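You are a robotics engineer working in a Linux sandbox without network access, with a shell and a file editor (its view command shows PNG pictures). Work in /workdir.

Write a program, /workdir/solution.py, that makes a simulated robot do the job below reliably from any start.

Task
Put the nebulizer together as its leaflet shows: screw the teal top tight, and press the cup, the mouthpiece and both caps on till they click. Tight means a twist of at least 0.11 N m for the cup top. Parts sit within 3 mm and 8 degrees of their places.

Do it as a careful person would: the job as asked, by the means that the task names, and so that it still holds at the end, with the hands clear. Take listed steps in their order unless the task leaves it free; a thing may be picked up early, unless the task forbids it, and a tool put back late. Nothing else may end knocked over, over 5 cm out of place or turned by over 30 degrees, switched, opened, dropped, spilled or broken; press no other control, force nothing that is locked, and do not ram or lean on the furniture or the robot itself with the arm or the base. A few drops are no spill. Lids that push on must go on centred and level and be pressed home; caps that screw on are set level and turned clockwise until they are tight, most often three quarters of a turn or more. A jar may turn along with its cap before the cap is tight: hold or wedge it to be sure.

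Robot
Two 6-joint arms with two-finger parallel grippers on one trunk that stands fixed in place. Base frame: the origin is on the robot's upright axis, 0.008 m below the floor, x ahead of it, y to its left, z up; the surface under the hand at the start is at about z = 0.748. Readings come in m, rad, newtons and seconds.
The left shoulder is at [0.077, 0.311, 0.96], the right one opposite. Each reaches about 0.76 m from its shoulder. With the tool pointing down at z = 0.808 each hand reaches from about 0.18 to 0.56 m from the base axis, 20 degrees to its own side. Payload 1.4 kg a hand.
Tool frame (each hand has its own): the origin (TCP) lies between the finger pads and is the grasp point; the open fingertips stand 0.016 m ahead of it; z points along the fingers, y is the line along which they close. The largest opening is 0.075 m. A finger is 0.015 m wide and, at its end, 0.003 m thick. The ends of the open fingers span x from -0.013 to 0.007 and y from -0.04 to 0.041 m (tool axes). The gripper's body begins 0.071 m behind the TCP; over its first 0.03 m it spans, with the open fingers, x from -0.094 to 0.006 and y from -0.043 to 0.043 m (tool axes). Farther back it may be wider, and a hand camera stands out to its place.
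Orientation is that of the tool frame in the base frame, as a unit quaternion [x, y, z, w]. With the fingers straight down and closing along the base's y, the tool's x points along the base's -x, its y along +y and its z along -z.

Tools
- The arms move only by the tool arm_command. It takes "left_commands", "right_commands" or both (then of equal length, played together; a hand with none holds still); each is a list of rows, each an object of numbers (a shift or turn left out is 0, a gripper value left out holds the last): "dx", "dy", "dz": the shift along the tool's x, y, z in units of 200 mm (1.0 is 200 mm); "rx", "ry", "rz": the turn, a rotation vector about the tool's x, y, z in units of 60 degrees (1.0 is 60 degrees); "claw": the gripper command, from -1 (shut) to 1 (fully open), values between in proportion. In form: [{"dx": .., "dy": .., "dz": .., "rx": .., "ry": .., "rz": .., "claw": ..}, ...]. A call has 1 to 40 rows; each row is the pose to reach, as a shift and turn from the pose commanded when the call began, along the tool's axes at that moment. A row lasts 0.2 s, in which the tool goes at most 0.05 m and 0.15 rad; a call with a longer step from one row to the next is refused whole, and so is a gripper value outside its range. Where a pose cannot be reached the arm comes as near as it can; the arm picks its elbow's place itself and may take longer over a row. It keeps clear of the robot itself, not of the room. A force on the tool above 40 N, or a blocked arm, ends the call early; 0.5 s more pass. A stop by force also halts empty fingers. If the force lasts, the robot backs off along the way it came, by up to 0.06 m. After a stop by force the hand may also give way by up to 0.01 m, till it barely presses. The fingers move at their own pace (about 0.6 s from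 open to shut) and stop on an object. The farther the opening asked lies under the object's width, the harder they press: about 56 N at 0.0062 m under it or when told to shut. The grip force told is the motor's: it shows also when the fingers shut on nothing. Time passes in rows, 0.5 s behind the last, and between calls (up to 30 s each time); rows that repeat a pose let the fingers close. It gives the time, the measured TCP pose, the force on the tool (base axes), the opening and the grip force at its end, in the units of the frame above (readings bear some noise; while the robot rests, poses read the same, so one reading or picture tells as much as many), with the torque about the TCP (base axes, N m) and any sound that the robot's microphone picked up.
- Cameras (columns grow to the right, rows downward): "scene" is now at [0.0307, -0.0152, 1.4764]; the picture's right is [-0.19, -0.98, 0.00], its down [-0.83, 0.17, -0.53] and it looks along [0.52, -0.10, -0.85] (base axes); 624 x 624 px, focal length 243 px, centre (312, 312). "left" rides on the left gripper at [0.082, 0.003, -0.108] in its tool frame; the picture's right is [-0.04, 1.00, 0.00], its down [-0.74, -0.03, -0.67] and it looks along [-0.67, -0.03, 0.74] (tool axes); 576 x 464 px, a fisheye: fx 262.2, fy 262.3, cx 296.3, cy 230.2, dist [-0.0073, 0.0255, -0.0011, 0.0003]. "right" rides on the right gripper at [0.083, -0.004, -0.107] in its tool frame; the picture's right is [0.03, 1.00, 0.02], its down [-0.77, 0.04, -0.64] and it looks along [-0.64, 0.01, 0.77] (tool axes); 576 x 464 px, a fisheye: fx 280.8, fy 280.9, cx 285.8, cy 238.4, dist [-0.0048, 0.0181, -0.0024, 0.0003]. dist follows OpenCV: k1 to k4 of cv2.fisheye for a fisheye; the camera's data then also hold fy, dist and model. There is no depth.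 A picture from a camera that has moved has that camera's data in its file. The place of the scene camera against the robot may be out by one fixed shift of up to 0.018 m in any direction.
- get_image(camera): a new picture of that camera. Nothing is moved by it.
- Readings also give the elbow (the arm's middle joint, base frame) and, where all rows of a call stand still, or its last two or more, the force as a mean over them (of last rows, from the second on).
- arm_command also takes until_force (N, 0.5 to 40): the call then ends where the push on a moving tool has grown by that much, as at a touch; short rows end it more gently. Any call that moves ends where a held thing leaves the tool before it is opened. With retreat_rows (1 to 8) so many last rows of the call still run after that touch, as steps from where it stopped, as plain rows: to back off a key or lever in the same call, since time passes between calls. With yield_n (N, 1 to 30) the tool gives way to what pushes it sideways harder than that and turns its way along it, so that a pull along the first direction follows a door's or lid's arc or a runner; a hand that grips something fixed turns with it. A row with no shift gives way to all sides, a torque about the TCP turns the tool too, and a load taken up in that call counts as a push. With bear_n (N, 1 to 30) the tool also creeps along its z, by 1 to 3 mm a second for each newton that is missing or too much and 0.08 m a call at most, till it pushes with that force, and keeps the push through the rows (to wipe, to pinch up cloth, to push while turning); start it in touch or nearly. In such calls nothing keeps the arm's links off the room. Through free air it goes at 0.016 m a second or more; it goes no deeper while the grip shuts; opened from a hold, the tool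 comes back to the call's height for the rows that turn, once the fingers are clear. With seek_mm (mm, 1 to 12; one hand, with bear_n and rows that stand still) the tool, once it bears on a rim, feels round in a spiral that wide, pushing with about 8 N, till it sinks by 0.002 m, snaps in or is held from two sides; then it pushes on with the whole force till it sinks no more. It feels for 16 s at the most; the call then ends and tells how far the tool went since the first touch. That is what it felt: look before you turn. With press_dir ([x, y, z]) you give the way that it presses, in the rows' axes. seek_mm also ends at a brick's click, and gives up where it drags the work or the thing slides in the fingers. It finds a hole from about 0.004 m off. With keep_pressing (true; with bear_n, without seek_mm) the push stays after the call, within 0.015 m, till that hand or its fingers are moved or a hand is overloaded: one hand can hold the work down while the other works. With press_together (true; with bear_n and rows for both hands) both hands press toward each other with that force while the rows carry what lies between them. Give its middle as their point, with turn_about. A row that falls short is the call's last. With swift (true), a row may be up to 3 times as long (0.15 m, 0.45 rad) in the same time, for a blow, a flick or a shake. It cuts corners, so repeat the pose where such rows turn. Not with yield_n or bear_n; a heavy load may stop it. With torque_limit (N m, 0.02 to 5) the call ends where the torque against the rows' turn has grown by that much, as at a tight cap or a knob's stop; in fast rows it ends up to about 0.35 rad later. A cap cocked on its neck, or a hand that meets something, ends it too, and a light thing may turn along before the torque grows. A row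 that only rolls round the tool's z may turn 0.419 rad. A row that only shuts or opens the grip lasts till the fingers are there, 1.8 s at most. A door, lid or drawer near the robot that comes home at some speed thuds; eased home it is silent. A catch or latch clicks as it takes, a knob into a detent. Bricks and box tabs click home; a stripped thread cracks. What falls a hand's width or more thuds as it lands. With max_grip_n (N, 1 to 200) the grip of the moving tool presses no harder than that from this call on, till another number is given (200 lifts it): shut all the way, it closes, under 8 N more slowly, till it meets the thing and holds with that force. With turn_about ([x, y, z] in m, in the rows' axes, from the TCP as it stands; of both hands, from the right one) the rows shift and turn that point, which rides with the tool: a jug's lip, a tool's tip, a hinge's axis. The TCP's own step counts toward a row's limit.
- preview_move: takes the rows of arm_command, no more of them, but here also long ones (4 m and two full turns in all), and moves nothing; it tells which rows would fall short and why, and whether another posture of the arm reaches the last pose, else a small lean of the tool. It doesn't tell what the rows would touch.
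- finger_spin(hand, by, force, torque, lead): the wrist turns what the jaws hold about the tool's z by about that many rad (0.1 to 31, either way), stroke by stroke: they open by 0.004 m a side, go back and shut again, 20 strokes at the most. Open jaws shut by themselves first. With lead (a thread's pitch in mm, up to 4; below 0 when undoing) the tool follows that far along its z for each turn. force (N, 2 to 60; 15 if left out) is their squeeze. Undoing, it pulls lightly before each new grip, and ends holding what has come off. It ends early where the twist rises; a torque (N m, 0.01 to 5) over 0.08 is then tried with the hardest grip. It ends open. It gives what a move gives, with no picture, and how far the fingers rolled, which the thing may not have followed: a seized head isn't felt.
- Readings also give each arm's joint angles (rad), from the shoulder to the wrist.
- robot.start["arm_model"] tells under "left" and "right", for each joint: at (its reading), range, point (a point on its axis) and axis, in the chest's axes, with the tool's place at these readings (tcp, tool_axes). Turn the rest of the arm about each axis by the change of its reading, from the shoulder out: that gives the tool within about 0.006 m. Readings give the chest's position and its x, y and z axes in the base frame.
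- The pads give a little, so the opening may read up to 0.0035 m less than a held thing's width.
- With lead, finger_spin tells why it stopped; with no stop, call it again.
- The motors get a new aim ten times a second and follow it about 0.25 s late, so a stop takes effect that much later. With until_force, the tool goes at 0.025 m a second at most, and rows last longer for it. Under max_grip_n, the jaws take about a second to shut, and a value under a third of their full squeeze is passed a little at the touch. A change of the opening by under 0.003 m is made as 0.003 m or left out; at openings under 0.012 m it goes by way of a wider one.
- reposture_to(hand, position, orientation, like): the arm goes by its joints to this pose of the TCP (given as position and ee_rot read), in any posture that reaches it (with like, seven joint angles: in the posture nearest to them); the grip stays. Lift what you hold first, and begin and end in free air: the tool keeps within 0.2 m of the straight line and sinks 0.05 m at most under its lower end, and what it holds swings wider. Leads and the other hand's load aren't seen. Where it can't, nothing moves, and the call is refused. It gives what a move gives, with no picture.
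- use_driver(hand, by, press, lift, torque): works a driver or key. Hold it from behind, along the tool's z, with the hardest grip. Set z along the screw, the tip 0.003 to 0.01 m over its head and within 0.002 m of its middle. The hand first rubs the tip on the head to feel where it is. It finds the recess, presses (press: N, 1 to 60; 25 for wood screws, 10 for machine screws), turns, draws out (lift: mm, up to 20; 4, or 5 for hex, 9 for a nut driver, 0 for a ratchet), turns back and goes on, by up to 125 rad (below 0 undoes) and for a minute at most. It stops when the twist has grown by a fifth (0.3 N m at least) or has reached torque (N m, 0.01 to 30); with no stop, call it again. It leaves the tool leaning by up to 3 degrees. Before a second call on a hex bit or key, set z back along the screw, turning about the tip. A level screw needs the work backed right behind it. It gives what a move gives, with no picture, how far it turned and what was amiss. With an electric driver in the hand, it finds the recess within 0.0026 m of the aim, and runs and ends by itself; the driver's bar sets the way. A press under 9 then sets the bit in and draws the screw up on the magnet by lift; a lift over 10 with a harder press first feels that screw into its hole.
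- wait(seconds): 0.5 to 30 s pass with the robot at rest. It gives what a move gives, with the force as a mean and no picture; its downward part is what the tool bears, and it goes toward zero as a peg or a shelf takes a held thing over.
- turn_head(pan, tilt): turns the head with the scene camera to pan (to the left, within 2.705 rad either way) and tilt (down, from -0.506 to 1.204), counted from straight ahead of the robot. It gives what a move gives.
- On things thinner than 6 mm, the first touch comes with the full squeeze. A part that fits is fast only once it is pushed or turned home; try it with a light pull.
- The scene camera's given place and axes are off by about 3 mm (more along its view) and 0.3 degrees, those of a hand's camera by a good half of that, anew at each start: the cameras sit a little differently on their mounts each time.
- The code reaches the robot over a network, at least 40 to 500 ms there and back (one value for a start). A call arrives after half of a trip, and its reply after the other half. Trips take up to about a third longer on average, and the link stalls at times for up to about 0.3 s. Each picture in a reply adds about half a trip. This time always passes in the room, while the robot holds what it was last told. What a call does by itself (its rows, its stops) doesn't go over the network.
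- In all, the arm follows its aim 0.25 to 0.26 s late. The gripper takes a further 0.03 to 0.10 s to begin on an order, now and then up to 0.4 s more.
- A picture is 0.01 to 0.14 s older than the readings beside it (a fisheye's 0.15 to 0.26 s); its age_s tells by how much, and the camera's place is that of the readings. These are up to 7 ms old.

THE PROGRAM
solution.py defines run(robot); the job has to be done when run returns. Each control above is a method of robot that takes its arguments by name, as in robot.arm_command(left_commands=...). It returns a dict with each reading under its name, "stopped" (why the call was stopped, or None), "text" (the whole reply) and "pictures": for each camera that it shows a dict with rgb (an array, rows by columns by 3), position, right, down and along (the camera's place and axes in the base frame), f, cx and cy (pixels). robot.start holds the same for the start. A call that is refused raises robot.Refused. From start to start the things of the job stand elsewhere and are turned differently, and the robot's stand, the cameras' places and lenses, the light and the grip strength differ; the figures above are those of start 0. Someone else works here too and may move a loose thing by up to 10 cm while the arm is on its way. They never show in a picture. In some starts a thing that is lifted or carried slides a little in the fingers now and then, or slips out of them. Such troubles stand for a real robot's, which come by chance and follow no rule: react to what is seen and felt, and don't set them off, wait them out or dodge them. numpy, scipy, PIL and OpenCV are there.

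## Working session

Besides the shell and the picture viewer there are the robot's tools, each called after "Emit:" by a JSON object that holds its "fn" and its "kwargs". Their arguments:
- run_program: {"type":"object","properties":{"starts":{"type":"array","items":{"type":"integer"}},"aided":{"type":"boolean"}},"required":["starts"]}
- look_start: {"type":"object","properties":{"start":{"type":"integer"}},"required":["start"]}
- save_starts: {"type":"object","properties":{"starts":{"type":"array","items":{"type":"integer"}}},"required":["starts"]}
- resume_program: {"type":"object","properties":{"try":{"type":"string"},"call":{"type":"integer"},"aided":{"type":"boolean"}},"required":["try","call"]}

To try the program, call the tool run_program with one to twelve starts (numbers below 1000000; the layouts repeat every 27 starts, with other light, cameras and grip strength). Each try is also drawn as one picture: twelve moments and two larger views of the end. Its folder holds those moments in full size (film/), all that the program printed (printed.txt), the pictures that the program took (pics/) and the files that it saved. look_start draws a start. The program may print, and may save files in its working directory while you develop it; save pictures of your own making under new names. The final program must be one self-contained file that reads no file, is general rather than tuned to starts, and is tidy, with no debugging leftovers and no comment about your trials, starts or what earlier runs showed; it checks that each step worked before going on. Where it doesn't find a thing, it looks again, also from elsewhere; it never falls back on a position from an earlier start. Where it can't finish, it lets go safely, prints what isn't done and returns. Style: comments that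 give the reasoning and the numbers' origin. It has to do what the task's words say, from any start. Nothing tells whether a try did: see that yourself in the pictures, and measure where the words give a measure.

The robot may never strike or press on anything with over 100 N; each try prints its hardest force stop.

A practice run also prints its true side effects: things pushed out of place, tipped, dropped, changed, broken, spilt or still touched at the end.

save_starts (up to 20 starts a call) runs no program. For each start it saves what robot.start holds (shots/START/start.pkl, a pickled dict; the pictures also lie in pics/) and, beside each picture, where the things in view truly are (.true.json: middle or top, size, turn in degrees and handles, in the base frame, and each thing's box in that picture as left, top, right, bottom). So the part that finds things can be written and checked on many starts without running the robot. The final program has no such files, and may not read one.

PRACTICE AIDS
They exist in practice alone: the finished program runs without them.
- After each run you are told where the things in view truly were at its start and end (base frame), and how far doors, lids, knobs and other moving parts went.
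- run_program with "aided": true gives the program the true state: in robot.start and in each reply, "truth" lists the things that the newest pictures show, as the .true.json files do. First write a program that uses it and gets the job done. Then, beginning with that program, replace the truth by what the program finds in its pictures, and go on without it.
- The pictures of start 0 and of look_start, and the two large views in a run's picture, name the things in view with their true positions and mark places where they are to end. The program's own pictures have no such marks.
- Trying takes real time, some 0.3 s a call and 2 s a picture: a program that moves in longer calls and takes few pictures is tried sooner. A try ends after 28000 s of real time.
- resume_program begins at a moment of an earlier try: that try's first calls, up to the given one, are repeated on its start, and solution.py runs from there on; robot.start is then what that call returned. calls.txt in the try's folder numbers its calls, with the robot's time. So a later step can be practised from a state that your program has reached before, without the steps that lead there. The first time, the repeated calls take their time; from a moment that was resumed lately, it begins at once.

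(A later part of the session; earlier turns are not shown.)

```bash
cd /workdir; cat src/e_bench.py src/f_moves.py
```

```text
# -------------------------------------------------------- what is on the table

TABLE = 0.748
STEADY = (1.5, 1.5, 1.5, 0.2, 0.2, 0.2)      # what calibration leaves of a tool's error
PLATE_BLUE, TRAY_GREY = (-0.4, 0.25, -0.2), (0, 0, -0.1)


class Bench:
    """The arms' calibration and the places of all things, kept up by pictures.

    A Kalman filter holds both arms' errors, then the compressor's x, y and turn,
    and the scale of the set. Its frame is fixed to the work: the table is at
    TABLE and the compressor starts where the head sees it. How high and where
    the robot really stands against them is measured as an error of its arms."""

    def __init__(self, robot):
        self.robot = robot
        self.arms = [Arm(robot, "left"), Arm(robot, "right")]
        self.state = np.r_[np.zeros(2 * len(Arm.ERRORS) + 3), 1]
        self.spread = np.diag(np.r_[Arm.ERRORS, Arm.ERRORS, 0, 0, 0, 0.05] ** 2)
        about_work = shift(0.55) @ rz(2 * DEG) @ shift(-0.55)
        for doubt in (shift(x=0.012), shift(y=0.012), shift(z=0.01), about_work):
            both = np.r_[np.ravel([np.r_[np.zeros(18), twist(inv(arm.base) @ doubt @ arm.base), np.zeros(6)]
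                                   for arm in self.arms]), np.zeros(4)]
            self.spread += np.outer(both, both)
        self.scale, self.solids, self.things = 0.0, {}, {}
        self.compressor = self.things["compressor"] = Thing("compressor", None, Link(np.eye(4)))
        self.adopt()

    def other(self, arm):
        return self.arms[arm is self.arms[0]]

    def all_but(self, *names):
        return [thing for thing in self.things.values() if thing.name not in names]

    def adopt(self):
        """Hand the filter's state on to the arms and the things."""
        for arm, errors in zip(self.arms, self.state[:-4].reshape(2, -1)):
            arm.errors = errors
        self.compressor.link.prior = shift(*self.state[-4:-2], TABLE) @ rz(self.state[-2])
        if abs(self.state[-1] - self.scale) > 0.001:
            self.scale = self.state[-1]
            self.solids = {"compressor": compressor_solid(self.scale)}
            self.solids.update(dict.fromkeys(TRAYS, tray_solid(self.scale)))
            self.solids.update({name: stands_solid(name, self.scale) for name in STANDS})
            self.solids.update({name: part_solid(kind, self.scale) for name, kind in KINDS.items()})
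            for thing in self.all_but() + [arm.held for arm in self.arms if arm.held]:
                thing.solid = self.solids[thing.name]

    def loosen(self, metres):
        """Allow for the compressor having slid by about that much."""
        for k, sigma in ((-4, metres), (-3, metres), (-2, metres / 0.1)):
            self.spread[k, k] += sigma ** 2

    def picture(self, arm):
        """A new view of a hand's camera, placed by the calibration."""
        view = View(self.robot.get_image(camera=arm.side)["pictures"][arm.side])
        view.arm, view.read, view.grey = arm, arm.read, arm.grey
        view.tool = Link(arm.pose, give=STEADY)
        view.link = Link(arm.mount, view.tool)
        other = self.other(arm)
        view.blockers = [(Thing(arm.side, arm.shape(arm.opening, camera=False), view.tool), 1.0 * MM),
                         (Thing(other.side, other.shape(other.opening), Link(other.pose)), 2.0 * MM)]
        return view

    def check_mount(self, arm):
        """The camera sits some millimetres off its told place: measure it on the fingers."""
        view = self.picture(arm)
        fingers = [Thing(sign, Solid(finger_loft(sign), creases_above=1), Link(shift(y=sign * arm.opening / 2), view.tool))
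                   for sign in (1, -1)]
        view.link = Link(arm.mount, view.tool, (1.5, 1.5, 2.5, 0.15, 0.15, 0.15))
        view.blockers = [(Thing("rail", Hulls([box((-96, 8), (-70, 70), (-80, -46)) * MM]), view.tool), 0)]
        snap(view.link, [view], fingers, fingers, 20)
        refine([view.link], [view], fingers, fingers)
        if min(line.support() for line in outlines([view], fingers, fingers)) > 0.5:
            arm.mount = view.link.local

    def mismatch(self, view, state, seen):
        """The tool by the filter's state against the tool as seen on the compressor."""
        seen = frame(seen[:3, :3], seen[:3, 3] * state[-1])
        tool = shift(*state[-4:-2], TABLE) @ rz(state[-2]) @ seen @ inv(view.arm.mount)
        return twist(inv(tool) @ view.arm.true(view.read, state[:-4].reshape(2, -1)[self.arms.index(view.arm)]))

    def linearise(self, view, state, seen):
        miss = self.mismatch(view, state, seen)
        return miss, np.array([self.mismatch(view, state + 1e-6 * step, seen) - miss
                               for step in np.eye(len(state))]).T / 1e-6

    def camera_on_compressor(self, view):
        seen = inv(self.compressor.pose) @ view.link.pose
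        return frame(seen[:3, :3], seen[:3, 3] / self.scale)

    def fit_on_compressor(self, view, start, give):
        """Shift the view until the compressor fits; returns the support and the tool's pose."""
        tool, target, others = view.tool, [self.compressor], self.all_but()
        steady, tool.prior, tool.give = tool.give, start, give
        snap(tool, [view], target, others, 14)
        tool.settle()
        tool.give = 6 * steady
        information = refine([tool], [view], target, others, (5, 4, 3, 2, 1.5)) / np.outer(tool.give, tool.give)
        tool.settle()
        tool.give = steady
        return Outline(view, self.compressor, others).support(), tool.pose, information

    def compressor_fits(self, view, expected):
        """Fits of the compressor: first where it is expected, then farther afield."""
        yield self.fit_on_compressor(view, expected, 2 * view.tool.give)
        here = self.compressor.pose
        rests = [shift(z=TABLE) @ rz(self.state[-2] + turn * DEG) for turn in range(-40, 41, 4)]
        # Before calibration, scale, table and arm together can make it look 15 % off in size.
        for farther in (0,) if view.arm.calibrated else (0, 0.07, -0.07, 0.14, -0.14):
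            view.tool.prior = start = shift(*farther * (expected @ view.arm.mount - here)[:3, 3]) @ expected
            for pose in search(self.compressor.solid, None, rests, [view], here[:2, 3], 0.14, 4 * MM, (), keep=4):
                yield self.fit_on_compressor(view, here @ inv(pose) @ start, 4 * view.tool.give)

    def register(self, view):
        """Calibrate on the compressor in this view. True if that worked, False
        if it is not to be found, None if too little of it can show."""
        tool, share = view.tool, Outline(view, self.compressor, self.all_but()).share
        # A part of the outline will do to follow it, but not to find it.
        if share < (0.3 if view.arm.calibrated else 0.75):
            return None
        fits = []
        for fit in self.compressor_fits(view, tool.pose):
            fits.append(fit)
            if fit[0] > 0.62 or share < 0.6:
                break
        support, tool.prior, information = max(fits, key=lambda fit: fit[0])
        if support > 0.55:
            noise = inv(information + np.eye(6)) + np.diag(tool.give ** 2)
            seen, state = self.camera_on_compressor(view), self.state
            for turn in range(3):
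                miss, slope = self.linearise(view, state, seen)
                # Six standard deviations off: somebody has moved the compressor.
                if turn == 0 and miss @ inv(slope @ self.spread @ slope.T + noise) @ miss > 60:
                    self.loosen(0.05)
                gain = self.spread @ slope.T @ inv(slope @ self.spread @ slope.T + noise)
                state = self.state + gain @ (slope @ (state - self.state) - miss)
            self.state, self.spread = state, self.spread - gain @ slope @ self.spread
            self.adopt()
            view.arm.calibrated = True
        tool.prior = view.arm.true(view.read)
        return support > 0.55

    def spot_compressor(self):
        """Find the compressor from the head, which is good to about 12 mm."""
        view = View(self.robot.get_image(camera="scene")["pictures"]["scene"])
        solid, best = self.solids["compressor"], (0.0, None)
        rests = [shift(z=TABLE) @ rz(turn * DEG) for turn in range(0, 360, 6)]
        for pose in search(solid, PLATE_BLUE, rests, [view], (0.52, 0), 0.4, 5 * MM, (), keep=8):
            thing = Thing("compressor", solid, Link(pose, give=(8, 8, 0, 0, 0, 3)))
            # Moving the camera along its line of sight stands in for the unknown scale.
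            sight = thing.middle - view.told[:3, 3]
            zoom = Link(shift(*view.told[:3, 3]) @ rz(bearing(sight)) @ ry(angle_between(sight, UP)), give=(0, 0, 50, 0, 0, 0))
            view.link = Link(inv(zoom.pose) @ view.told, zoom)
            refine([thing.link, zoom], [view], [thing], (), (4, 3, 2, 2))
            plate = at_height(grid((0, 0), 40, 10).reshape(-1, 2) * [1.8, 1], PLATE)
            sockets = np.array([FILTER_SOCKET + (72,), VIAL_SOCKET + (72,), CUP_SOCKET + (75,)])
            blue, ringed = (likeness(view.tints(view.project(carry(thing.pose, points * self.scale * MM))), PLATE_BLUE).mean()
                            for points in (plate, sockets))
            best = max(best, (Outline(view, thing).support() * min(1, 5 * blue) * (1 - 0.3 * ringed / (blue + 1e-6)), thing.pose),
                       key=lambda pair: pair[0])
        if best[0] > 0.3:
            self.state[-4:-1] = *best[1][:2, 3], bearing(best[1][:2, 0])
            self.loosen(0.015 * any(arm.calibrated for arm in self.arms))
            self.adopt()
        return best[0]

    def floor_at(self, point):
        """The height of what a part at this point would rest on."""
        tops = [(tray, (85, 75), FLOOR) for tray in TRAYS] + [("compressor", (88, 58), PLATE)]
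        return TABLE + self.scale * MM * max(
            [top for name, half, top in tops if name in self.things
             and (abs(carry(inv(self.things[name].pose), point)[:2]) < np.array(half) * self.scale * MM).all()], default=0)

    def rests(self, name, tilts, floor):
        """The poses in which a part lies at these tilts, its middle over the origin."""
        solid, poses = self.solids[name], []
        for tilt in tilts:
            laid = ry(tilt * DEG)
            laid = shift(*-carry(laid, solid.middle)[:2], floor - carry(laid, solid.corners)[:, 2].min()) @ laid
            round_about = not KINDS[name].spout and tilt % 180 == 0
            poses += [rz(turn * DEG) @ laid for turn in range(0, 1 if round_about else 360, 10)]
        return poses

    def fitted(self, name, pose, views, give, reaches=(4, 3, 2, 1.5)):
        """A thing moved from this pose to fit the views."""
        thing = Thing(name, self.solids[name], Link(pose))
        refine([thing.hinge(give)], views, [thing], self.all_but(), reaches)
        thing.fix()
        return thing

    def evidence(self, thing, views):
        """The edges' support for a thing, lessened where its colour is wrong
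        or little of it shows."""
        lines = outlines(views, [thing], self.all_but())
        if not lines:
            return 0.0
        shares = np.array([line.share for line in lines])
        if thing.name not in KINDS:
            return shares @ [line.support() for line in lines] / (shares.sum() + 0.1)
        support = shares @ [line.salience() for line in lines] / (shares.sum() + 0.1 * len(views))
        tints = np.vstack([line.view.tints((line.pixels - 3 * line.across)[line.rim]) for line in lines])
        thing.tint = np.median(tints, 0)
        return support * min(1, 0.3 + 1.5 * likeness(tints, KINDS[thing.name].colour).sum() / (len(tints) + 1))

    def find_tray(self, name, views, centre):
        """Find the tray near a point; its floor then serves as the camera's grey."""
        rests = [shift(z=TABLE) @ rz(turn * DEG) for turn in range(0, 180, 4)]
        found = [self.fitted(name, pose, views, (5, 5, 1.5, 0, 0, 3))
                 for pose in search(self.solids[name], None, rests, views, centre, 0.18, 4 * MM, [self.compressor], keep=4)
                 if norm((pose - self.compressor.pose)[:2, 3]) > 0.12]
        tray = max(found, key=lambda thing: self.evidence(thing, views), default=None)
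        if tray is None or self.evidence(tray, views) < 0.4:
            return None
        self.things[tray.name] = tray
        floor = carry(tray.pose, at_height(grid((0, 0), 0.06, 0.008).reshape(-1, 2), FLOOR * MM))
        for view in views:
            colours = sample(view.smooth, view.project(floor[view.shows(floor, self.all_but())]))
            if len(colours) > 30:
                view.grey = view.arm.grey = np.log(np.median(colours, 0) + 10)
        return tray

    def align(self, views, things):
        """Take out what calibration leaves, so that the views agree on these things."""
        pivots = [thing.hinge((3, 3, 1, 0.2, 0.2, 3) if thing.name in TRAYS else (3, 3, 1, 2, 2, 5)) for thing in things]
        parts = [thing for thing in things if thing.name not in TRAYS]
        for view in views:
            # A tray's rim is four close edges: too easy to snap to the wrong one.
            snap(view.tool, [view], parts + [self.compressor], self.all_but(), 8)
        refine(pivots + [view.tool for view in views], views, things + [self.compressor], self.all_but())
        for thing in things:
            thing.fix()

    def candidates(self, name, views, centre, span, tilts, floor):
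        """(evidence, thing) for the likeliest places of a part."""
        found = []
        for pose in search(self.solids[name], KINDS[name].colour, self.rests(name, tilts, floor),
                           views, centre, span, 2.5 * MM, self.all_but(name, *STANDS), keep=10):
            pose = shift(z=self.floor_at(carry(pose, self.solids[name].middle)) - floor) @ pose
            thing = self.fitted(name, pose, views, (3, 3, 1, 2, 2, 5))
            crowded = any(thing.solid.gap(carry(inv(thing.pose) @ other.pose, other.solid.skin), 0) < -4.5 * MM
                          for other in self.all_but(name, *TRAYS, *STANDS))
            found.append((0.0 if crowded else self.evidence(thing, views), thing))
        return found


# ------------------------------------------------------------- getting about

ROOM = 0.018        # kept around a travelling hand, which trails its command by up to 10 mm


class Mover(Bench):
    """Moves the hands among the things, and to where their cameras see."""

    def obstacles(self, *but):
        return np.vstack([carry(thing.pose, thing.solid.skin) for thing in self.all_but(*but)])

    def clearance(self, arm, pose, opening, cloud, held=None, most=ROOM):
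        """The room around a hand and what it holds, counted up to most."""
        gap = most
        for solid, place in [(arm.shape(opening), pose)] + ([(held.solid, pose @ held.pose)] if held else []):
            x, _, z = carry(place, solid.corners).T
            # The shelf that carries the arms ends at x = 0.16, its top at z = 0.9.
            gap = min(solid.gap(carry(inv(place), cloud), gap), z.min() - TABLE, np.maximum(x - 0.16, z - 0.9).min())
        return gap

    def route(self, arm, goal, opening):
        """The lowest way to a pose that keeps its room: up, across and down."""
        other, start = self.other(arm), arm.pose
        cloud = np.vstack([self.obstacles(), other.skin(other.pose, other.opening)])

        def room(pose):
            return min(self.clearance(arm, pose, width, cloud, arm.held) for width in {opening, arm.opening})

        ends = [(end[:3, 3], room(end)) for end in (start, goal)]
        best = (np.inf, None)
        for top in min(start[2, 3], goal[2, 3]) + np.arange(0, 0.33, 0.025):
            corners = [start] + [shift(z=top - end[2, 3]) @ end for end in (start, goal) if top > end[2, 3]] + [goal]
            joints = [np.clip(arm.joints(pose), arm.LOWEST, arm.HIGHEST) for pose in corners]
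            way = [arm.pose_of(q) for a, b in zip(joints, joints[1:])
                   for q in np.linspace(a, b, 2 + int(abs((b - a) * [1, 1, 0.7, 0.6, 0.6, 0.4]).max() / 0.025))[1:]]
            # Near its ends a way cannot have more room than they do.
            lack = max(min(ROOM, *(gap - 2 * MM + 0.25 * norm(pose[:2, 3] - at[:2]) for at, gap in ends)) - room(pose)
                       for pose in way)
            best = min(best, (lack, way), key=lambda pair: pair[0])
            if lack < 0.5 * MM:
                break
        if best[0] > 10 * MM:
            raise Trouble(f"the {arm.side} hand has no free way")
        return best[1][::-2][::-1]

    def travel(self, arm, goal, opening=None):
        if norm((goal - arm.pose)[:2, 3]) > 0.03:
            arm.trim = np.eye(4)
        way = self.route(arm, goal, arm.opening if opening is None else opening)
        if not arm.play([arm.reading_for(pose) for pose in way + way[-1:]], opening):
            if norm((arm.pose - goal)[:3, 3]) > 0.02:
                raise Trouble(f"the {arm.side} hand was stopped on its way")

    def viewpoint(self, arm, points, heading, slope, distance, beside=None):
        """A tool pose from which the camera sees the points, as nearly as can be
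        along this heading, down this slope and from this far. beside is the pose
        that the other hand will have."""
        other, lens, middle = self.other(arm), arm.lens, points.mean(0)
        beside = other.pose if beside is None else beside
        things = self.obstacles()
        hands = np.vstack([other.skin(pose, WIDEST) for pose in (beside, other.pose)])
        options = sorted(itertools.product(range(-60, 61, 15), (0, -10, 10, 20, -20), (1, 1.15, 1.3, 1.5, 1.8),
                                           (27, 18, 35), (0, -15, 15, -30, 30)), key=self.detour)
        best = (np.inf, None)
        for option in options:
            if self.detour(option) > best[0]:
                break
            swing, steeper, farther, below, aside = option
            along = attitude(heading + swing * DEG, np.pi / 2 - slope - steeper * DEG)
            # The camera looks 42 degrees higher than the fingers point.
            pose = rz(aside * DEG) @ along @ ry((42 - below) * DEG)
            pose[:3, 3] = middle - distance * farther * along[:3, 2] - pose[:3, :3] @ arm.mount[:3, 3]
            if arm.ease(pose) < 0.15:
                continue
            lens.link = Link(pose @ arm.mount)
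            lens.blockers = [(Thing(arm.side, arm.shape(WIDEST, camera=False), Link(pose)), 3 * MM)]
            cost = self.detour(option) + 6 * (1 - lens.shows(points).mean())
            if (cost < best[0] and self.clearance(arm, pose, WIDEST, things, most=0.04) > 0.035
                    and self.clearance(arm, pose, WIDEST, hands, most=0.04) > 0.035):
                best = (cost, pose)
        if best[1] is None:
            raise Trouble(f"the {arm.side} camera cannot get a view")
        return best[1]

    @staticmethod
    def detour(option):
        swing, steeper, farther, below, aside = option
        return abs(swing) / 40 + abs(steeper) / 30 + 2 * (farther - 1) + abs(below - 27) / 60 + abs(aside) / 100

    def look(self, arm):
        view = self.picture(arm)
        view.registered = self.register(view)
        return view

    def look_at(self, arm, points, heading, slope, distance):
        self.travel(arm, self.viewpoint(arm, points, heading, slope, distance), WIDEST)
        return self.look(arm)

    def facing(self, arm, point):
        return bearing(point[:2] - arm.base[:2, 3])

    def parking(self, arm):
        return shift(0.26, -0.42 * arm.mirror, 0.98) @ attitude(0, 0)

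    def calibrate(self, arm):
        """Look at the compressor in differing postures."""
        for swing, slope, distance in ((0, 40, 0.33), (-35, 35, 0.26), (35, 45, 0.26), (0, 25, 0.33)):
            points = carry(self.compressor.pose, self.compressor.solid.skin[::40])
            self.look_at(arm, points, self.facing(arm, points.mean(0)) + swing * DEG, slope * DEG, distance)

    def overview(self, arm, centre, radius, swings):
        """Views of a patch of the table from several sides."""
        points = at_height(grid(centre, radius, radius / 3).reshape(-1, 2), TABLE + 0.02)
        return [self.look_at(arm, points, self.facing(arm, centre) + swing * DEG, 55 * DEG, 0.17 + 1.2 * radius)
                for swing in swings]
```

```bash
cd /workdir; cat src/g_survey.py src/h_plans.py src/i_hands.py; cat dev/e7.py dev/tail.py dev/S.py dev/mk.sh dev/ed.py
```

```text
# ------------------------------------------------------------ finding the parts

FOUND = 0.19        # evidence: parts score 0.21 to 0.6, bare places under 0.1
# Bold colours first: each part that is found helps to align the views for the pale ones.
BOLDEST_FIRST = sorted(KINDS, key=lambda name: -norm(KINDS[name].colour))


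class Surveyor(Mover):
    """Finds the trays and the loose parts."""

    def loose_things(self):
        return [thing for thing in self.all_but("compressor", *STANDS) if thing.link.parent is None]

    def find_stands(self, tray, views):
        """Which ring and peg the tray has, and which way round it lies."""
        def score(thing):
            hidden = 1 - np.mean([Outline(view, thing, self.all_but()).share for view in views])
            lines = outlines(views, [thing], self.all_but())
            return sum(line.share * line.salience() for line in lines) / len(views) + 0.15 * hidden

        self.things = {name: thing for name, thing in self.things.items()
                       if name not in STANDS or norm((thing.pose - tray.pose)[:2, 3]) > 0.1}
        stands = max((Thing(name, self.solids[name], Link(tray.pose @ rz(turn))) for name in STANDS for turn in (0, np.pi)
                      if name not in self.things), key=score)
        self.things[stands.name] = stands

    def find_part(self, name, views, centre, span):
        """Take the likeliest place of a part near the centre, if there is one."""
        found = [(evidence - 0.8 * max(0, norm(thing.middle[:2] - centre) - 0.6 * span), thing)
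                 for tilts in ((0,), KINDS[name].rests)
                 for evidence, thing in self.candidates(name, views, centre, span, tilts, TABLE + FLOOR * MM)]
        evidence, thing = max(found, key=lambda pair: pair[0], default=(0, None))
        dbg('find', name, evidence, thing and thing.middle * 1e3)
        if evidence > FOUND:
            self.things[name] = thing
            self.align(views, [thing for thing in self.loose_things() if norm(thing.middle[:2] - centre) < span])

    def survey_side(self, arm):
        name = arm.side + " tray"
        centre = self.compressor.pose[:2, 3] + [-0.04, -0.24 * arm.mirror]
        views = self.overview(arm, centre, 0.12, (0,))
        tray = self.find_tray(name, views, centre)
        centre = tray.pose[:2, 3] if tray else centre
        views += self.overview(arm, centre, 0.08, (-40, 0, 40))
        if tray:
            self.align(views, [tray])
        for part in BOLDEST_FIRST:
            if part not in self.things and (part in ("air filter", "filter cap", "saline vial", "mist baffle")) == (arm.side == "left"):
                self.find_part(part, views, centre, 0.2)
        if tray:
            self.find_stands(tray, views)

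    def survey(self):
        for arm in self.arms:
            arm.reposture(self.parking(arm))
        self.robot.turn_head(pan=0.0, tilt=0.9)
        self.spot_compressor()
        for arm in self.arms:
            self.check_mount(arm)
            self.calibrate(arm)
            self.survey_side(arm)
            self.travel(arm, self.parking(arm))


# ------------------------------------------------------------ choosing a grasp

SPREAD = 0.016      # the fingers pass a part this much wider than it is
RELEASE = 0.008     # and open this much wider to let go


@dataclass
class Plan:
    """One way to move a part."""
    arm: Arm
    grasp: np.ndarray   # the tool's pose in the part's axes
    width: float        # of the part where it is held
    target: np.ndarray  # the part's pose where it is put
    cost: float


def grasp_pose(height, pitch):
    """The tool on a part's axis, which then runs through the middle of the
    pads and leaves them at the fingertips."""
    return shift(z=height) @ attitude(0, pitch) @ shift((1 + 4 * np.sin(pitch)) * MM, 0, -7 * MM)


class Planner(Surveyor):
    """Weighs all grasps of both hands by reach, room and hold."""

    def home(self, name):
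        """Where a part belongs, in the compressor's axes."""
        return shift(*np.r_[KINDS[name].socket, KINDS[name].seat] * self.scale * MM)

    def holds(self, name):
        """(cost, grasp, width) for each height and pitch at which the pads get a fair hold."""
        for radius, low, high in np.array(KINDS[name].grips) * self.scale * MM:
            wall = np.outer(np.arange(low, high, 0.5 * MM), UP)
            for height, pitch in itertools.product(np.arange(low + 6 * MM, high + 6 * MM, 2.5 * MM), range(-119, 120, 7)):
                grasp = grasp_pose(height, pitch * DEG)
                x, _, z = carry(inv(grasp), wall).T / MM
                touching = 0.5 * np.sum((abs(z) < 15) & (x < 6) & (x > 0.75 * z - 17))
                if touching >= 4:
                    yield 12 / touching, grasp, 2 * radius

    def awkwardness(self, arm, pose, opening, cloud):
        """A cost that grows as the joints near their ends and things near the hand."""
        ease = arm.ease(pose) if pose[2, 2] < 0 else 0
        if ease < 0.1:
            return np.inf
        gap = self.clearance(arm, pose, opening, cloud, most=8 * MM)
        if gap < 1 * MM:
            return np.inf
        return 0.25 / min(ease, 0.6) + 4 * MM / gap + 0.3 * abs(arm.joints(pose)[5]) + 2 * (1 + pose[2, 2])

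    def plan(self, name, pose, target, upright):
        """The best way to take a part from a pose to a target, or None. A round
        part that ends upright may arrive turned any way."""
        solid, cloud = self.solids[name], self.obstacles(name)
        near = [cloud[norm(cloud - end[:3, 3], axis=1) < 0.22] for end in (pose, target)]
        spins = [rz(turn * DEG) for turn in range(0, 360, 15)]
        plans = []
        for (cost, grasp, width), arm in itertools.product(self.holds(name), self.arms):
            taking = np.array([self.awkwardness(arm, pose @ spin @ grasp, width + SPREAD, near[0]) for spin in spins])
            for k in np.flatnonzero(taking < np.inf):
                if arm.shape(width + 2 * MM).gap(carry(inv(spins[k] @ grasp), solid.skin), MM) < 0.4 * MM:
                    taking[k] = np.inf
            if taking.min() == np.inf:
                continue
            putting = np.array([self.awkwardness(arm, target @ spin @ grasp, width + RELEASE, near[1]) for spin in spins])
            free = upright and not KINDS[name].spout
            first, last = (taking.argmin(), putting.argmin()) if free else [(taking + putting).argmin()] * 2
            plans.append(Plan(arm, spins[first] @ grasp, width, target @ spins[last - first], cost + taking[first] + putting[last]))
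        return min((plan for plan in plans if plan.cost < np.inf), key=lambda plan: plan.cost, default=None)


# ------------------------------------------------------- taking and fitting parts

GRIP = {"air filter": 15, "saline vial": 15, "mist baffle": 25}
MATES = {"air filter": None, "filter cap": "air filter", "saline vial": None, "medicine cup": None, "mist baffle": "medicine cup",
         "cup top": "medicine cup", "mouthpiece": "cup top", "valve cap": "mouthpiece"}


class Fitter(Planner):
    """Picks parts up and puts them in their places."""

    def sight(self, arm, part):
        """Measure the hand against a part and its neighbours, from close by."""
        view = self.picture(arm)
        view.tool.give = 2 * view.tool.give
        near = [thing for thing in self.all_but(*TRAYS) if norm(thing.middle - part.middle) < 0.3]
        snap(view.tool, [view], near, self.all_but(), 16)
        refine([view.tool], [view], near, self.all_but())
        pivot = part.hinge((1.5, 1.5, 0.5, 1, 1, 3))
        snap(pivot, [view], [part], self.all_but())
        refine([pivot], [view], [part], self.all_but())
        part.fix()
        arm.trim = view.tool.pose @ inv(arm.true(arm.read))
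        evidence = self.evidence(part, [view])
        dbg('sight', evidence, 'tool', view.tool.moved * 2 * STEADY, 'part', pivot.moved * (1.5, 1.5, 0.5, 1, 1, 3))
        draw([view], near, self.all_but(), part)
        return evidence

    def pick(self, plan, part):
        arm, opening = plan.arm, plan.width + SPREAD
        top = carry(part.pose, part.solid.skin)[:, 2].max()
        above = shift(z=top + 0.03 - (part.pose @ plan.grasp)[2, 3])
        self.travel(arm, above @ part.pose @ plan.grasp, opening)
        if self.sight(arm, part) < 0.12:
            raise Trouble(f"the {part.name} is no longer there")
        for share in (0.6, 0.3, 0):
            arm.settle(shift(z=share * above[2, 3]) @ part.pose @ plan.grasp, 1.5 * MM, (1.5 + 10 * share) * MM)
        self.sight(arm, part)
        arm.settle(part.pose @ plan.grasp, 1 * MM, 1 * MM)
        arm.grip(GRIP.get(part.name, 200))
        dbg('grip', arm.opening * 1e3, plan.width * 1e3, LOG.log[-1][2][arm.side + '_gripper_force'])
        if not 0.65 * plan.width < arm.opening < plan.width + 2 * MM:
            raise Trouble(f"the fingers missed the {part.name}")
        part.link = Link(inv(arm.pose) @ part.pose)
        arm.held = self.things.pop(part.name)
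        arm.play([shift(z=0.04) @ arm.sent], pace=0.25)

    def in_hand(self, arm, tool, give):
        """The held part on a tool's link, free to have slid in the fingers."""
        pivot = Link(np.eye(4), tool, give)
        return pivot, Thing(arm.held.name, arm.held.solid, Link(arm.held.pose, pivot))

    def check_hold(self, arm):
        view = self.picture(arm)
        pivot, part = self.in_hand(arm, view.tool, (1.5, 1, 1.5, 1.5, 4, 1.5))
        snap(pivot, [view], [part], ())
        refine([pivot], [view], [part], ())
        arm.held.link = Link(pivot.local @ arm.held.pose)
        dbg('hold', self.evidence(part, [view]), pivot.moved * (1.5, 1, 1.5, 1.5, 4, 1.5))
        draw([view], [part], (), part)

    def measure(self, arm):
        """Both hands' cameras on the held part and on what it goes onto."""
        views = [self.picture(arm), self.picture(self.other(arm))]
        pivot, part = self.in_hand(arm, views[0].tool, (1.5, 0.5, 1.5, 1, 3, 1))
        fixed = [thing for thing in self.all_but() if thing.link.hangs_on(self.compressor.link)]
        others = self.all_but() + [part]
        for view in views:
            view.tool.give = 1.5 * view.tool.give
            snap(view.tool, [view], fixed, others, 16)
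            refine([view.tool], [view], fixed, others)
        views[1].blockers[1][0].link = views[0].tool
        snap(pivot, views, [part], others)
        links = [view.tool for view in views] + [pivot] + [thing.link for thing in fixed[1:]]
        refine(links, views, fixed + [part], others)
        arm.held.link = Link(pivot.local @ arm.held.pose)
        for view in views:
            view.arm.trim = view.tool.pose @ inv(view.arm.true(view.read))
        dbg('measure', [round(float(self.evidence(t, [v])), 2) for t in (part, self.compressor) for v in views], *[v.tool.moved[:3] * 1.5 * 1.5 for v in views], pivot.moved * (1.5, 0.5, 1.5, 1, 3, 1))
        draw(views, [part] + fixed, others, part)

    def lower(self, arm, goal, entry, report):
        """Let the held part down into its place. Where it stands on the rim, rub
        it about with a push of a newton or two until it drops in."""
        stalled, rubs = 0.0, 0
        for _ in range(40):
            miss = arm.miss(goal)
            height = -miss[2]
            report('d %.1f' % (stalled * 1e3))
            if height < 1.5 * MM:
                return True
            if stalled > 8 * MM:
                if height < 3 * MM or rubs == 3:
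                    return height < 3 * MM
                rubs += 1
                turns = np.linspace(0, 6 * np.pi, 30)
                circles = (1.5 + rubs) * MM * np.sin(turns / 6)[:, None] * np.c_[np.cos(turns), np.sin(turns)]
                arm.play([arm.sidestep(miss[:2] + circle) for circle in circles])
                step = 0.0
            else:
                near_rim = abs(height - entry - 1.5 * MM) < 2.5 * MM
                step = 0.0 if near_rim and norm(miss[:2]) > 1.0 * MM else 2 * MM if height > entry - 3 * MM else min(4 * MM, height)
                arm.play([shift(z=-step) @ arm.sidestep(0.7 * miss[:2] * (norm(miss[:2]) > 0.4 * MM))])
            stalled = max(0.0, stalled + step - 1.3 * (height + arm.miss(goal)[2]))
        return False

    def screw(self, plan, goal, report):
        arm, axis = plan.arm, shift(*carry(goal, plan.arm.point))
        cloud = self.obstacles()
        about = lambda a: axis @ rz(a * DEG) @ inv(axis)
        ok = lambda a: arm.ease(about(a) @ goal) > 0.25 and self.clearance(arm, about(a) @ goal, plan.width + RELEASE, cloud) > 8 * MM
        lo, hi = (max(itertools.takewhile(ok, range(0, 100 * s, 10 * s)), key=abs, default=0) for s in (-1, 1))
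        w = self.other(arm)
        self.travel(w, self.parking(w))
        dbg('range', lo, hi)
        at, total = 0, 0
        while total < 700:
            arm.grip(20)
            push = arm.pushing(3) @ inv(arm.sent)
            for at in range(at - 20, lo - 1, -20):
                arm.play([push @ arm.reading_for(about(a) @ goal) for a in (at + 15, at + 10, at + 5, at, at, at)])
                r = LOG.log[-1][2]
                total += 20
                self.picture(arm)
                dbg(total, at, arm.miss(about(at) @ goal) * 1e3, 'Tz', r[arm.side + '_torque'][2], 'lag %.1f' % (1e3 * (arm.inverse(arm.sent) - arm.inverse(arm.read))[5]), tru('cup top', self), 'cup', LOG.truth['medicine cup']['yaw'], LOG.truth['nebulizer compressor']['yaw'])
            if total >= 700: break
            arm.play([arm.reading_for(about(at) @ goal)])
            arm.open(plan.width + 0.014)
            arm.play([arm.reading_for(shift(z=0.004) @ about(a) @ goal) for a in range(at, hi + 1, 5)])
            at = hi
            arm.settle(about(at) @ goal)

    def seat(self, plan, name):
        """The part's pose when it is home, on what takes it as last measured."""
        target = plan.target.copy()
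        target[:3, 3] = (self.compressor.pose @ self.home(name))[:3, 3]
        if MATES[name]:
            mate = self.things[MATES[name]]
            target[:2, 3] = carry(mate.pose, UP * mate.solid.high[2])[:2]
        return target

    def place(self, plan):
        arm, name = plan.arm, plan.arm.held.name
        kind, watcher = KINDS[name], self.other(plan.arm)
        entry = kind.entry * self.scale * MM

        def tool_at(height):
            return shift(z=height) @ self.seat(plan, name) @ inv(arm.held.pose)

        def report(tag):
            at = inv(self.seat(plan, name)) @ arm.pose @ arm.held.pose
            dbg(tag, at[:3, 3] * 1e3, 'tilt', angle_between(at[:3, 2], UP) / DEG, 'lag', (arm.sent - arm.read)[:3, 3] * 1e3, 'F', arm.force, tru(name, self))

        points = carry(shift(z=entry) @ plan.target, box((-0.025, 0.025), (-0.025, 0.025), (-0.03, 0.04)))
        heading = bearing((plan.target - tool_at(0) @ arm.mount)[:2, 3]) - arm.mirror * 80 * DEG
        self.travel(watcher, self.viewpoint(watcher, points, heading, 20 * DEG, 0.22, tool_at(entry)), WIDEST)
        self.look(watcher)
        self.travel(arm, tool_at(entry + 0.022))
        for height, across in ((0.012, 1.5), (0.005, 0.8)):
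            self.measure(arm)
            arm.settle(tool_at(entry + height), across * MM, 2.5 * MM)
        self.measure(arm)
        if not self.lower(arm, tool_at(0), entry, report):
            dbg('LOWER FAILED')
        if name == 'cup top':
            self.screw(plan, tool_at(0), report)
        if kind.clicks:
            rest, arm.heard = arm.sent, ""
            for newtons in (5, 10, 15, 20, 25, 30):
                arm.play([arm.pushing(5)] * 2, pace=0.25)
                self.picture(arm)
                report('p%d' % newtons)
                if "snap" in arm.heard:
                    break
            arm.play([rest], pace=0.5)
            self.measure(arm)
            report('m')
        part, arm.held = arm.held, None
        arm.open(plan.width + RELEASE)
        arm.play([shift(z=0.05) @ arm.sent], pace=0.25)
        part.link = Link(inv(self.compressor.pose) @ self.seat(plan, name), self.compressor.link, (0.5, 0.5, 2, 1, 1, 3))
        self.things[name] = part
        self.picture(arm)
        dbg('placed', tru(name, self))
def run(robot):
    B=Fitter(robot);B.survey()
    for n in KINDS:
        p=B.plan(n,B.things[n].pose,B.compressor.pose@B.home(n),True);dbg('==',n,p.arm.side,np.arctan2(-p.grasp[2,0],-p.grasp[2,2])/DEG)
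        o=B.other(p.arm);B.travel(o,B.parking(o))
        B.pick(p,B.things[n]);B.check_hold(p.arm);B.place(p)


# ---- development only
import pickle as _pk, time as _tm, traceback as _tb
class _Log:
    def __init__(s,r): s.r=r;s.start=r.start;s.Refused=r.Refused;s.log=[('start',{},r.start)];s.truth={t['name']:t for t in r.start.get('truth',[])}
    def __getattr__(s,n):
        def f(**k):
            try: r=getattr(s.r,n)(**k)
            except s.r.Refused as e: s.log.append((n,k,{'refused':str(e)}));print('REFUSED',n,e);raise
            s.log.append((n,k,r));s.truth.update({t['name']:t for t in r.get('truth',[])})
            ex=[l for l in r['text'].split('\n') if l and not l.startswith(('left_','right_','chest','head','t:')) and 'joints allow' not in l]
            if n!='get_image' and (ex or r['stopped']): print(f'   !{len(s.log)-1}',r['stopped'],ex)
            return r
        return f
_run=run
def run(robot):
    global LOG
    np.set_printoptions(precision=2,suppress=True,linewidth=200);LOG=_Log(robot);t=_tm.process_time()
    try: _run(LOG)
    except Exception: print(_tb.format_exc())
    finally:
        _pk.dump(LOG.log,open('log.pkl','wb'));print('END calls',len(LOG.log),'pics',sum(l[0]=='get_image' for l in LOG.log),'cpu',round(_tm.process_time()-t));print(' '*2500)
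def dbg(*a): print(f'[{len(LOG.log)-1}]',*[round(x,2) if isinstance(x,float) else x for x in a])
def tru(name,B):
    t=LOG.truth.get(name);c=LOG.truth.get('nebulizer compressor')
    if not t: return ''
    p=carry(inv(shift(*c['centre'][:2],c['foot_top_z'][0])@rz(c['yaw']*DEG)),np.array(t['centre']))*1e3/B.scale
    return 'TRUE %.1f %.1f foot %.1f tilt %.0f yaw %.0f'%(*(p[:2]-KINDS[name].socket),p[2]-KINDS[name].height/2,t['tilt'],wrap((t['yaw']-c['yaw'])*DEG)/DEG)
def draw(views,things,others,on,n=380):
    for v in views:
        c=v.project(on.middle[None])[0];half=(on.solid.radius+.022)/norm(on.middle-v.link.pose[:3,3])*v.focal[0];k=-n/2/half
        M=np.array([[k,0,n/2-k*c[0]],[0,k,n/2-k*c[1]]]);im=cv2.warpAffine(v.rgb,M,(n,n),flags=cv2.INTER_CUBIC)
        for l in outlines([v],things,others):
            for x,y in l.pixels@M[:,:2].T+M[:,2]:
                if 0<x<n-1 and 0<y<n-1: im[int(y):int(y)+2,int(x):int(x)+2]=(255,0,0) if l.thing is on else (255,255,0)
        draw.k=getattr(draw,'k',0)+1;cv2.putText(im,f'{draw.k} [{len(LOG.log)-1}]',(3,14),0,.5,(0,255,0),1);cv2.imwrite('d%03d.jpg'%draw.k,im[...,::-1])
# loads the source parts into one namespace, plus drawing helpers
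import glob as _g, pickle, time, sys, json
for _f in sorted(_g.glob('/workdir/src/[a-y]_*.py')): exec(compile(open(_f).read(),_f,'exec'))
np.set_printoptions(precision=2,suppress=True,linewidth=220)
def show(ims,cols,out='/tmp/a.png'):
    h=max(i.shape[0] for i in ims);w=max(i.shape[1] for i in ims);o=np.zeros((h*((len(ims)+cols-1)//cols),w*cols,3),np.uint8)
    for k,i in enumerate(ims): o[k//cols*h:k//cols*h+i.shape[0],k%cols*w:k%cols*w+i.shape[1]]=i
    cv2.imwrite(out,o[...,::-1])
def readpose(r,h): return frame(Rotation.from_quat(r[h+'_ee_rot']).as_matrix(),r[h+'_position'])
def loadv(run):
    log=pickle.load(open(f'/workdir/runs/{run}/log.pkl','rb'));V=[];last=log[0]
    for r in log[1:]:
        if 'left_position' in r: last=r
        for n,p in r['pictures'].items():
            c=View(p);c.name=n;c.r=last;c.truth={t['name']:t for t in r.get('truth',[])};V.append(c)
    T={}
    for r in log[::-1]: T.update({t['name']:t for t in r.get('truth',[])})
    return V,T
def zoom(v,pix,c,half,k,cols=None,text=None):
    c=np.array(c,float);n=int(2*half*k);sg=-1 if v.dist is not None else 1
    M=np.array([[sg*k,0,n/2-sg*k*c[0]],[0,sg*k,n/2-sg*k*c[1]]]);im=cv2.warpAffine(v.rgb,M,(n,n),flags=cv2.INTER_CUBIC)
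    for j,P in enumerate(pix):
        for x,y in P@M[:,:2].T+M[:,2]:
            if 0<x<n-1 and 0<y<n-1: im[int(y):int(y)+2,int(x):int(x)+2]=[(255,0,0),(255,255,0),(255,0,255),(0,255,0),(0,255,255)][j%5]
    if text: cv2.putText(im,text,(3,14),0,.45,(0,0,0),3);cv2.putText(im,text,(3,14),0,.45,(255,255,0),1)
    return im
def zoomon(v,lines,n=400,text=None,on=None):
    P=np.vstack([l.pixels for l in lines]) if on is None else on;c=(P.min(0)+P.max(0))/2;half=np.ptp(P,axis=0).max()/2*1.15+6
    return cv2.resize(zoom(v,[l.pixels for l in lines],c,half,n/2/half,text=text),(n,n))
def shapefit(build,p,p0,sig,items,reach):
    """one Gauss-Newton step on shape parameters; items have views, things, links, key"""
    n=len(p);H=np.diag(1/sig**2);G=-(p-p0)/sig**2;cache={}
    for it in items:
        k=it['key']
        if k not in cache:
            b=build(p,k);D=[build(p+1e-4*e,k) for e in np.eye(n)]
            cache[k]=b,{m:np.array([(d[m].points-b[m].points)/1e-4 if d[m].points.shape==b[m].points.shape else 0*b[m].points for d in D]) for m in b}
        b,D=cache[k]
        for t in it['things']:
            if t.name in b: t.solid=b[t.name]
        oth=it.get('others',it['things'])
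        refine(it['links'],it['views'],it['things'],oth,(reach,))
        m=6*len(it['links']);A=np.zeros((m+n,m+n));g=np.zeros(m+n);A[:m,:m]=np.eye(m);g[:m]=-np.concatenate([l.moved for l in it['links']])
        for l in outlines(it['views'],it['things'],oth):
            o,s=l.nearest(reach);Js=np.einsum('pij,ij->ip',D[l.thing.name][:,l.index],l.slope@l.thing.pose[:3,:3]) if l.thing.name in D else np.zeros((len(o),n))
            J=np.c_[l.jacobian(it['links']),Js];W=J.T*(l.weight*s);A+=W@J;g+=W@o
        K=A[m:,:m]@inv(A[:m,:m]);H=H+A[m:,m:]-K@A[:m,m:];G=G+g[m:]-K@g[:m];it['K']=K
    d=np.linalg.solve(H,G)
    for it in items:
        for l,x in zip(it['links'],(it['K'].T@d).reshape(-1,6)): l.moved=l.moved-x
    return p+d,np.sqrt(np.diag(inv(H)))
class Fake:
    """feeds logged pictures in order; readings are set by survey()"""
    class Refused(Exception): pass
    def __init__(s,run):
        s.log=pickle.load(open(f'/workdir/runs/{run}/log.pkl','rb'));s.start=s.log[0][2];s.i=0;s.truth={t['name']:t for t in s.start.get('truth',[])}
    def advance(s,B):
        while True:
            s.i+=1
            n,k,r=s.log[s.i]
            if n=='get_image': s.truth.update({t['name']:t for t in r.get('truth',[])});return k['camera']
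            for a in B.arms:
                if a.side+'_commands' in k or k.get('hand')==a.side: a.note(r)
    def get_image(s,camera): return s.log[s.i][2]
def survey(run):
    R=Fake(run);B=Mover(R);R.advance(B);B.spot_compressor();out={}
    for a in B.arms:
        R.advance(B);B.check_mount(a);C=[]
        for k in range(4): R.advance(B);C.append(B.look(a))
        R.advance(B);V=[B.look(a)];c=B.state[-4:-2]+[-.04,-.24*a.mirror];t=B.find_tray(a.side+' tray',V,c)
        for k in range(3): R.advance(B);V.append(B.look(a))
        out[a.side]=(C,V,t,dict(R.truth))
    return B,out
def tpose(t): return shift(*t['centre'][:2],t['foot_top_z'][0])@rz(t['yaw']*DEG)
def plot(series,title,k,h=170,w=1800):
    im=np.full((h,w,3),255,np.uint8);n=len(series[0]);mid=(np.max(series[0])+np.min(series[0]))/2;dx=(w-20)/n
    for i in range(0,n,10): cv2.line(im,(int(10+i*dx),0),(int(10+i*dx),h),(225,225,225),1)
    for y,col in zip(series,((255,0,0),(0,0,255),(0,160,0),(200,0,200))):
        P=np.c_[np.arange(n)*dx+10,h/2-(y-mid)*k].astype(np.int32);cv2.polylines(im,[P],False,col,1,cv2.LINE_AA)
        for p in P: cv2.circle(im,tuple(map(int,p)),2,col,-1)
    cv2.putText(im,title+' (height %.1f)'%(h/k),(3,14),0,.5,(0,0,0),1);im[-1]=0;return im
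#!/bin/bash
# build a development solution.py: sources + optional experiment + logging tail
cd /workdir; cat src/[a-z]_*.py ${1:+dev/$1} dev/tail.py > solution.py; python -c "import ast;ast.parse(open('solution.py').read())"; wc -l solution.py
def ed(f,*pairs):
    f='/workdir/src/'+f if not f.startswith('/') else f
    s=open(f).read()
    for a,b in zip(pairs[::2],pairs[1::2]):
        assert s.count(a)==1,(s.count(a),a)
        s=s.replace(a,b)
    open(f,'w').write(s)
def cut(f,a,b,new):
    """replace from marker a up to (not including) marker b (None: end of file)"""
    f='/workdir/src/'+f if not f.startswith('/') else f
    s=open(f).read();assert s.count(a)==1,(s.count(a),a);i=s.index(a);j=len(s) if b is None else s.index(b,i+1)
    open(f,'w').write(s[:i]+new+s[j:])
```

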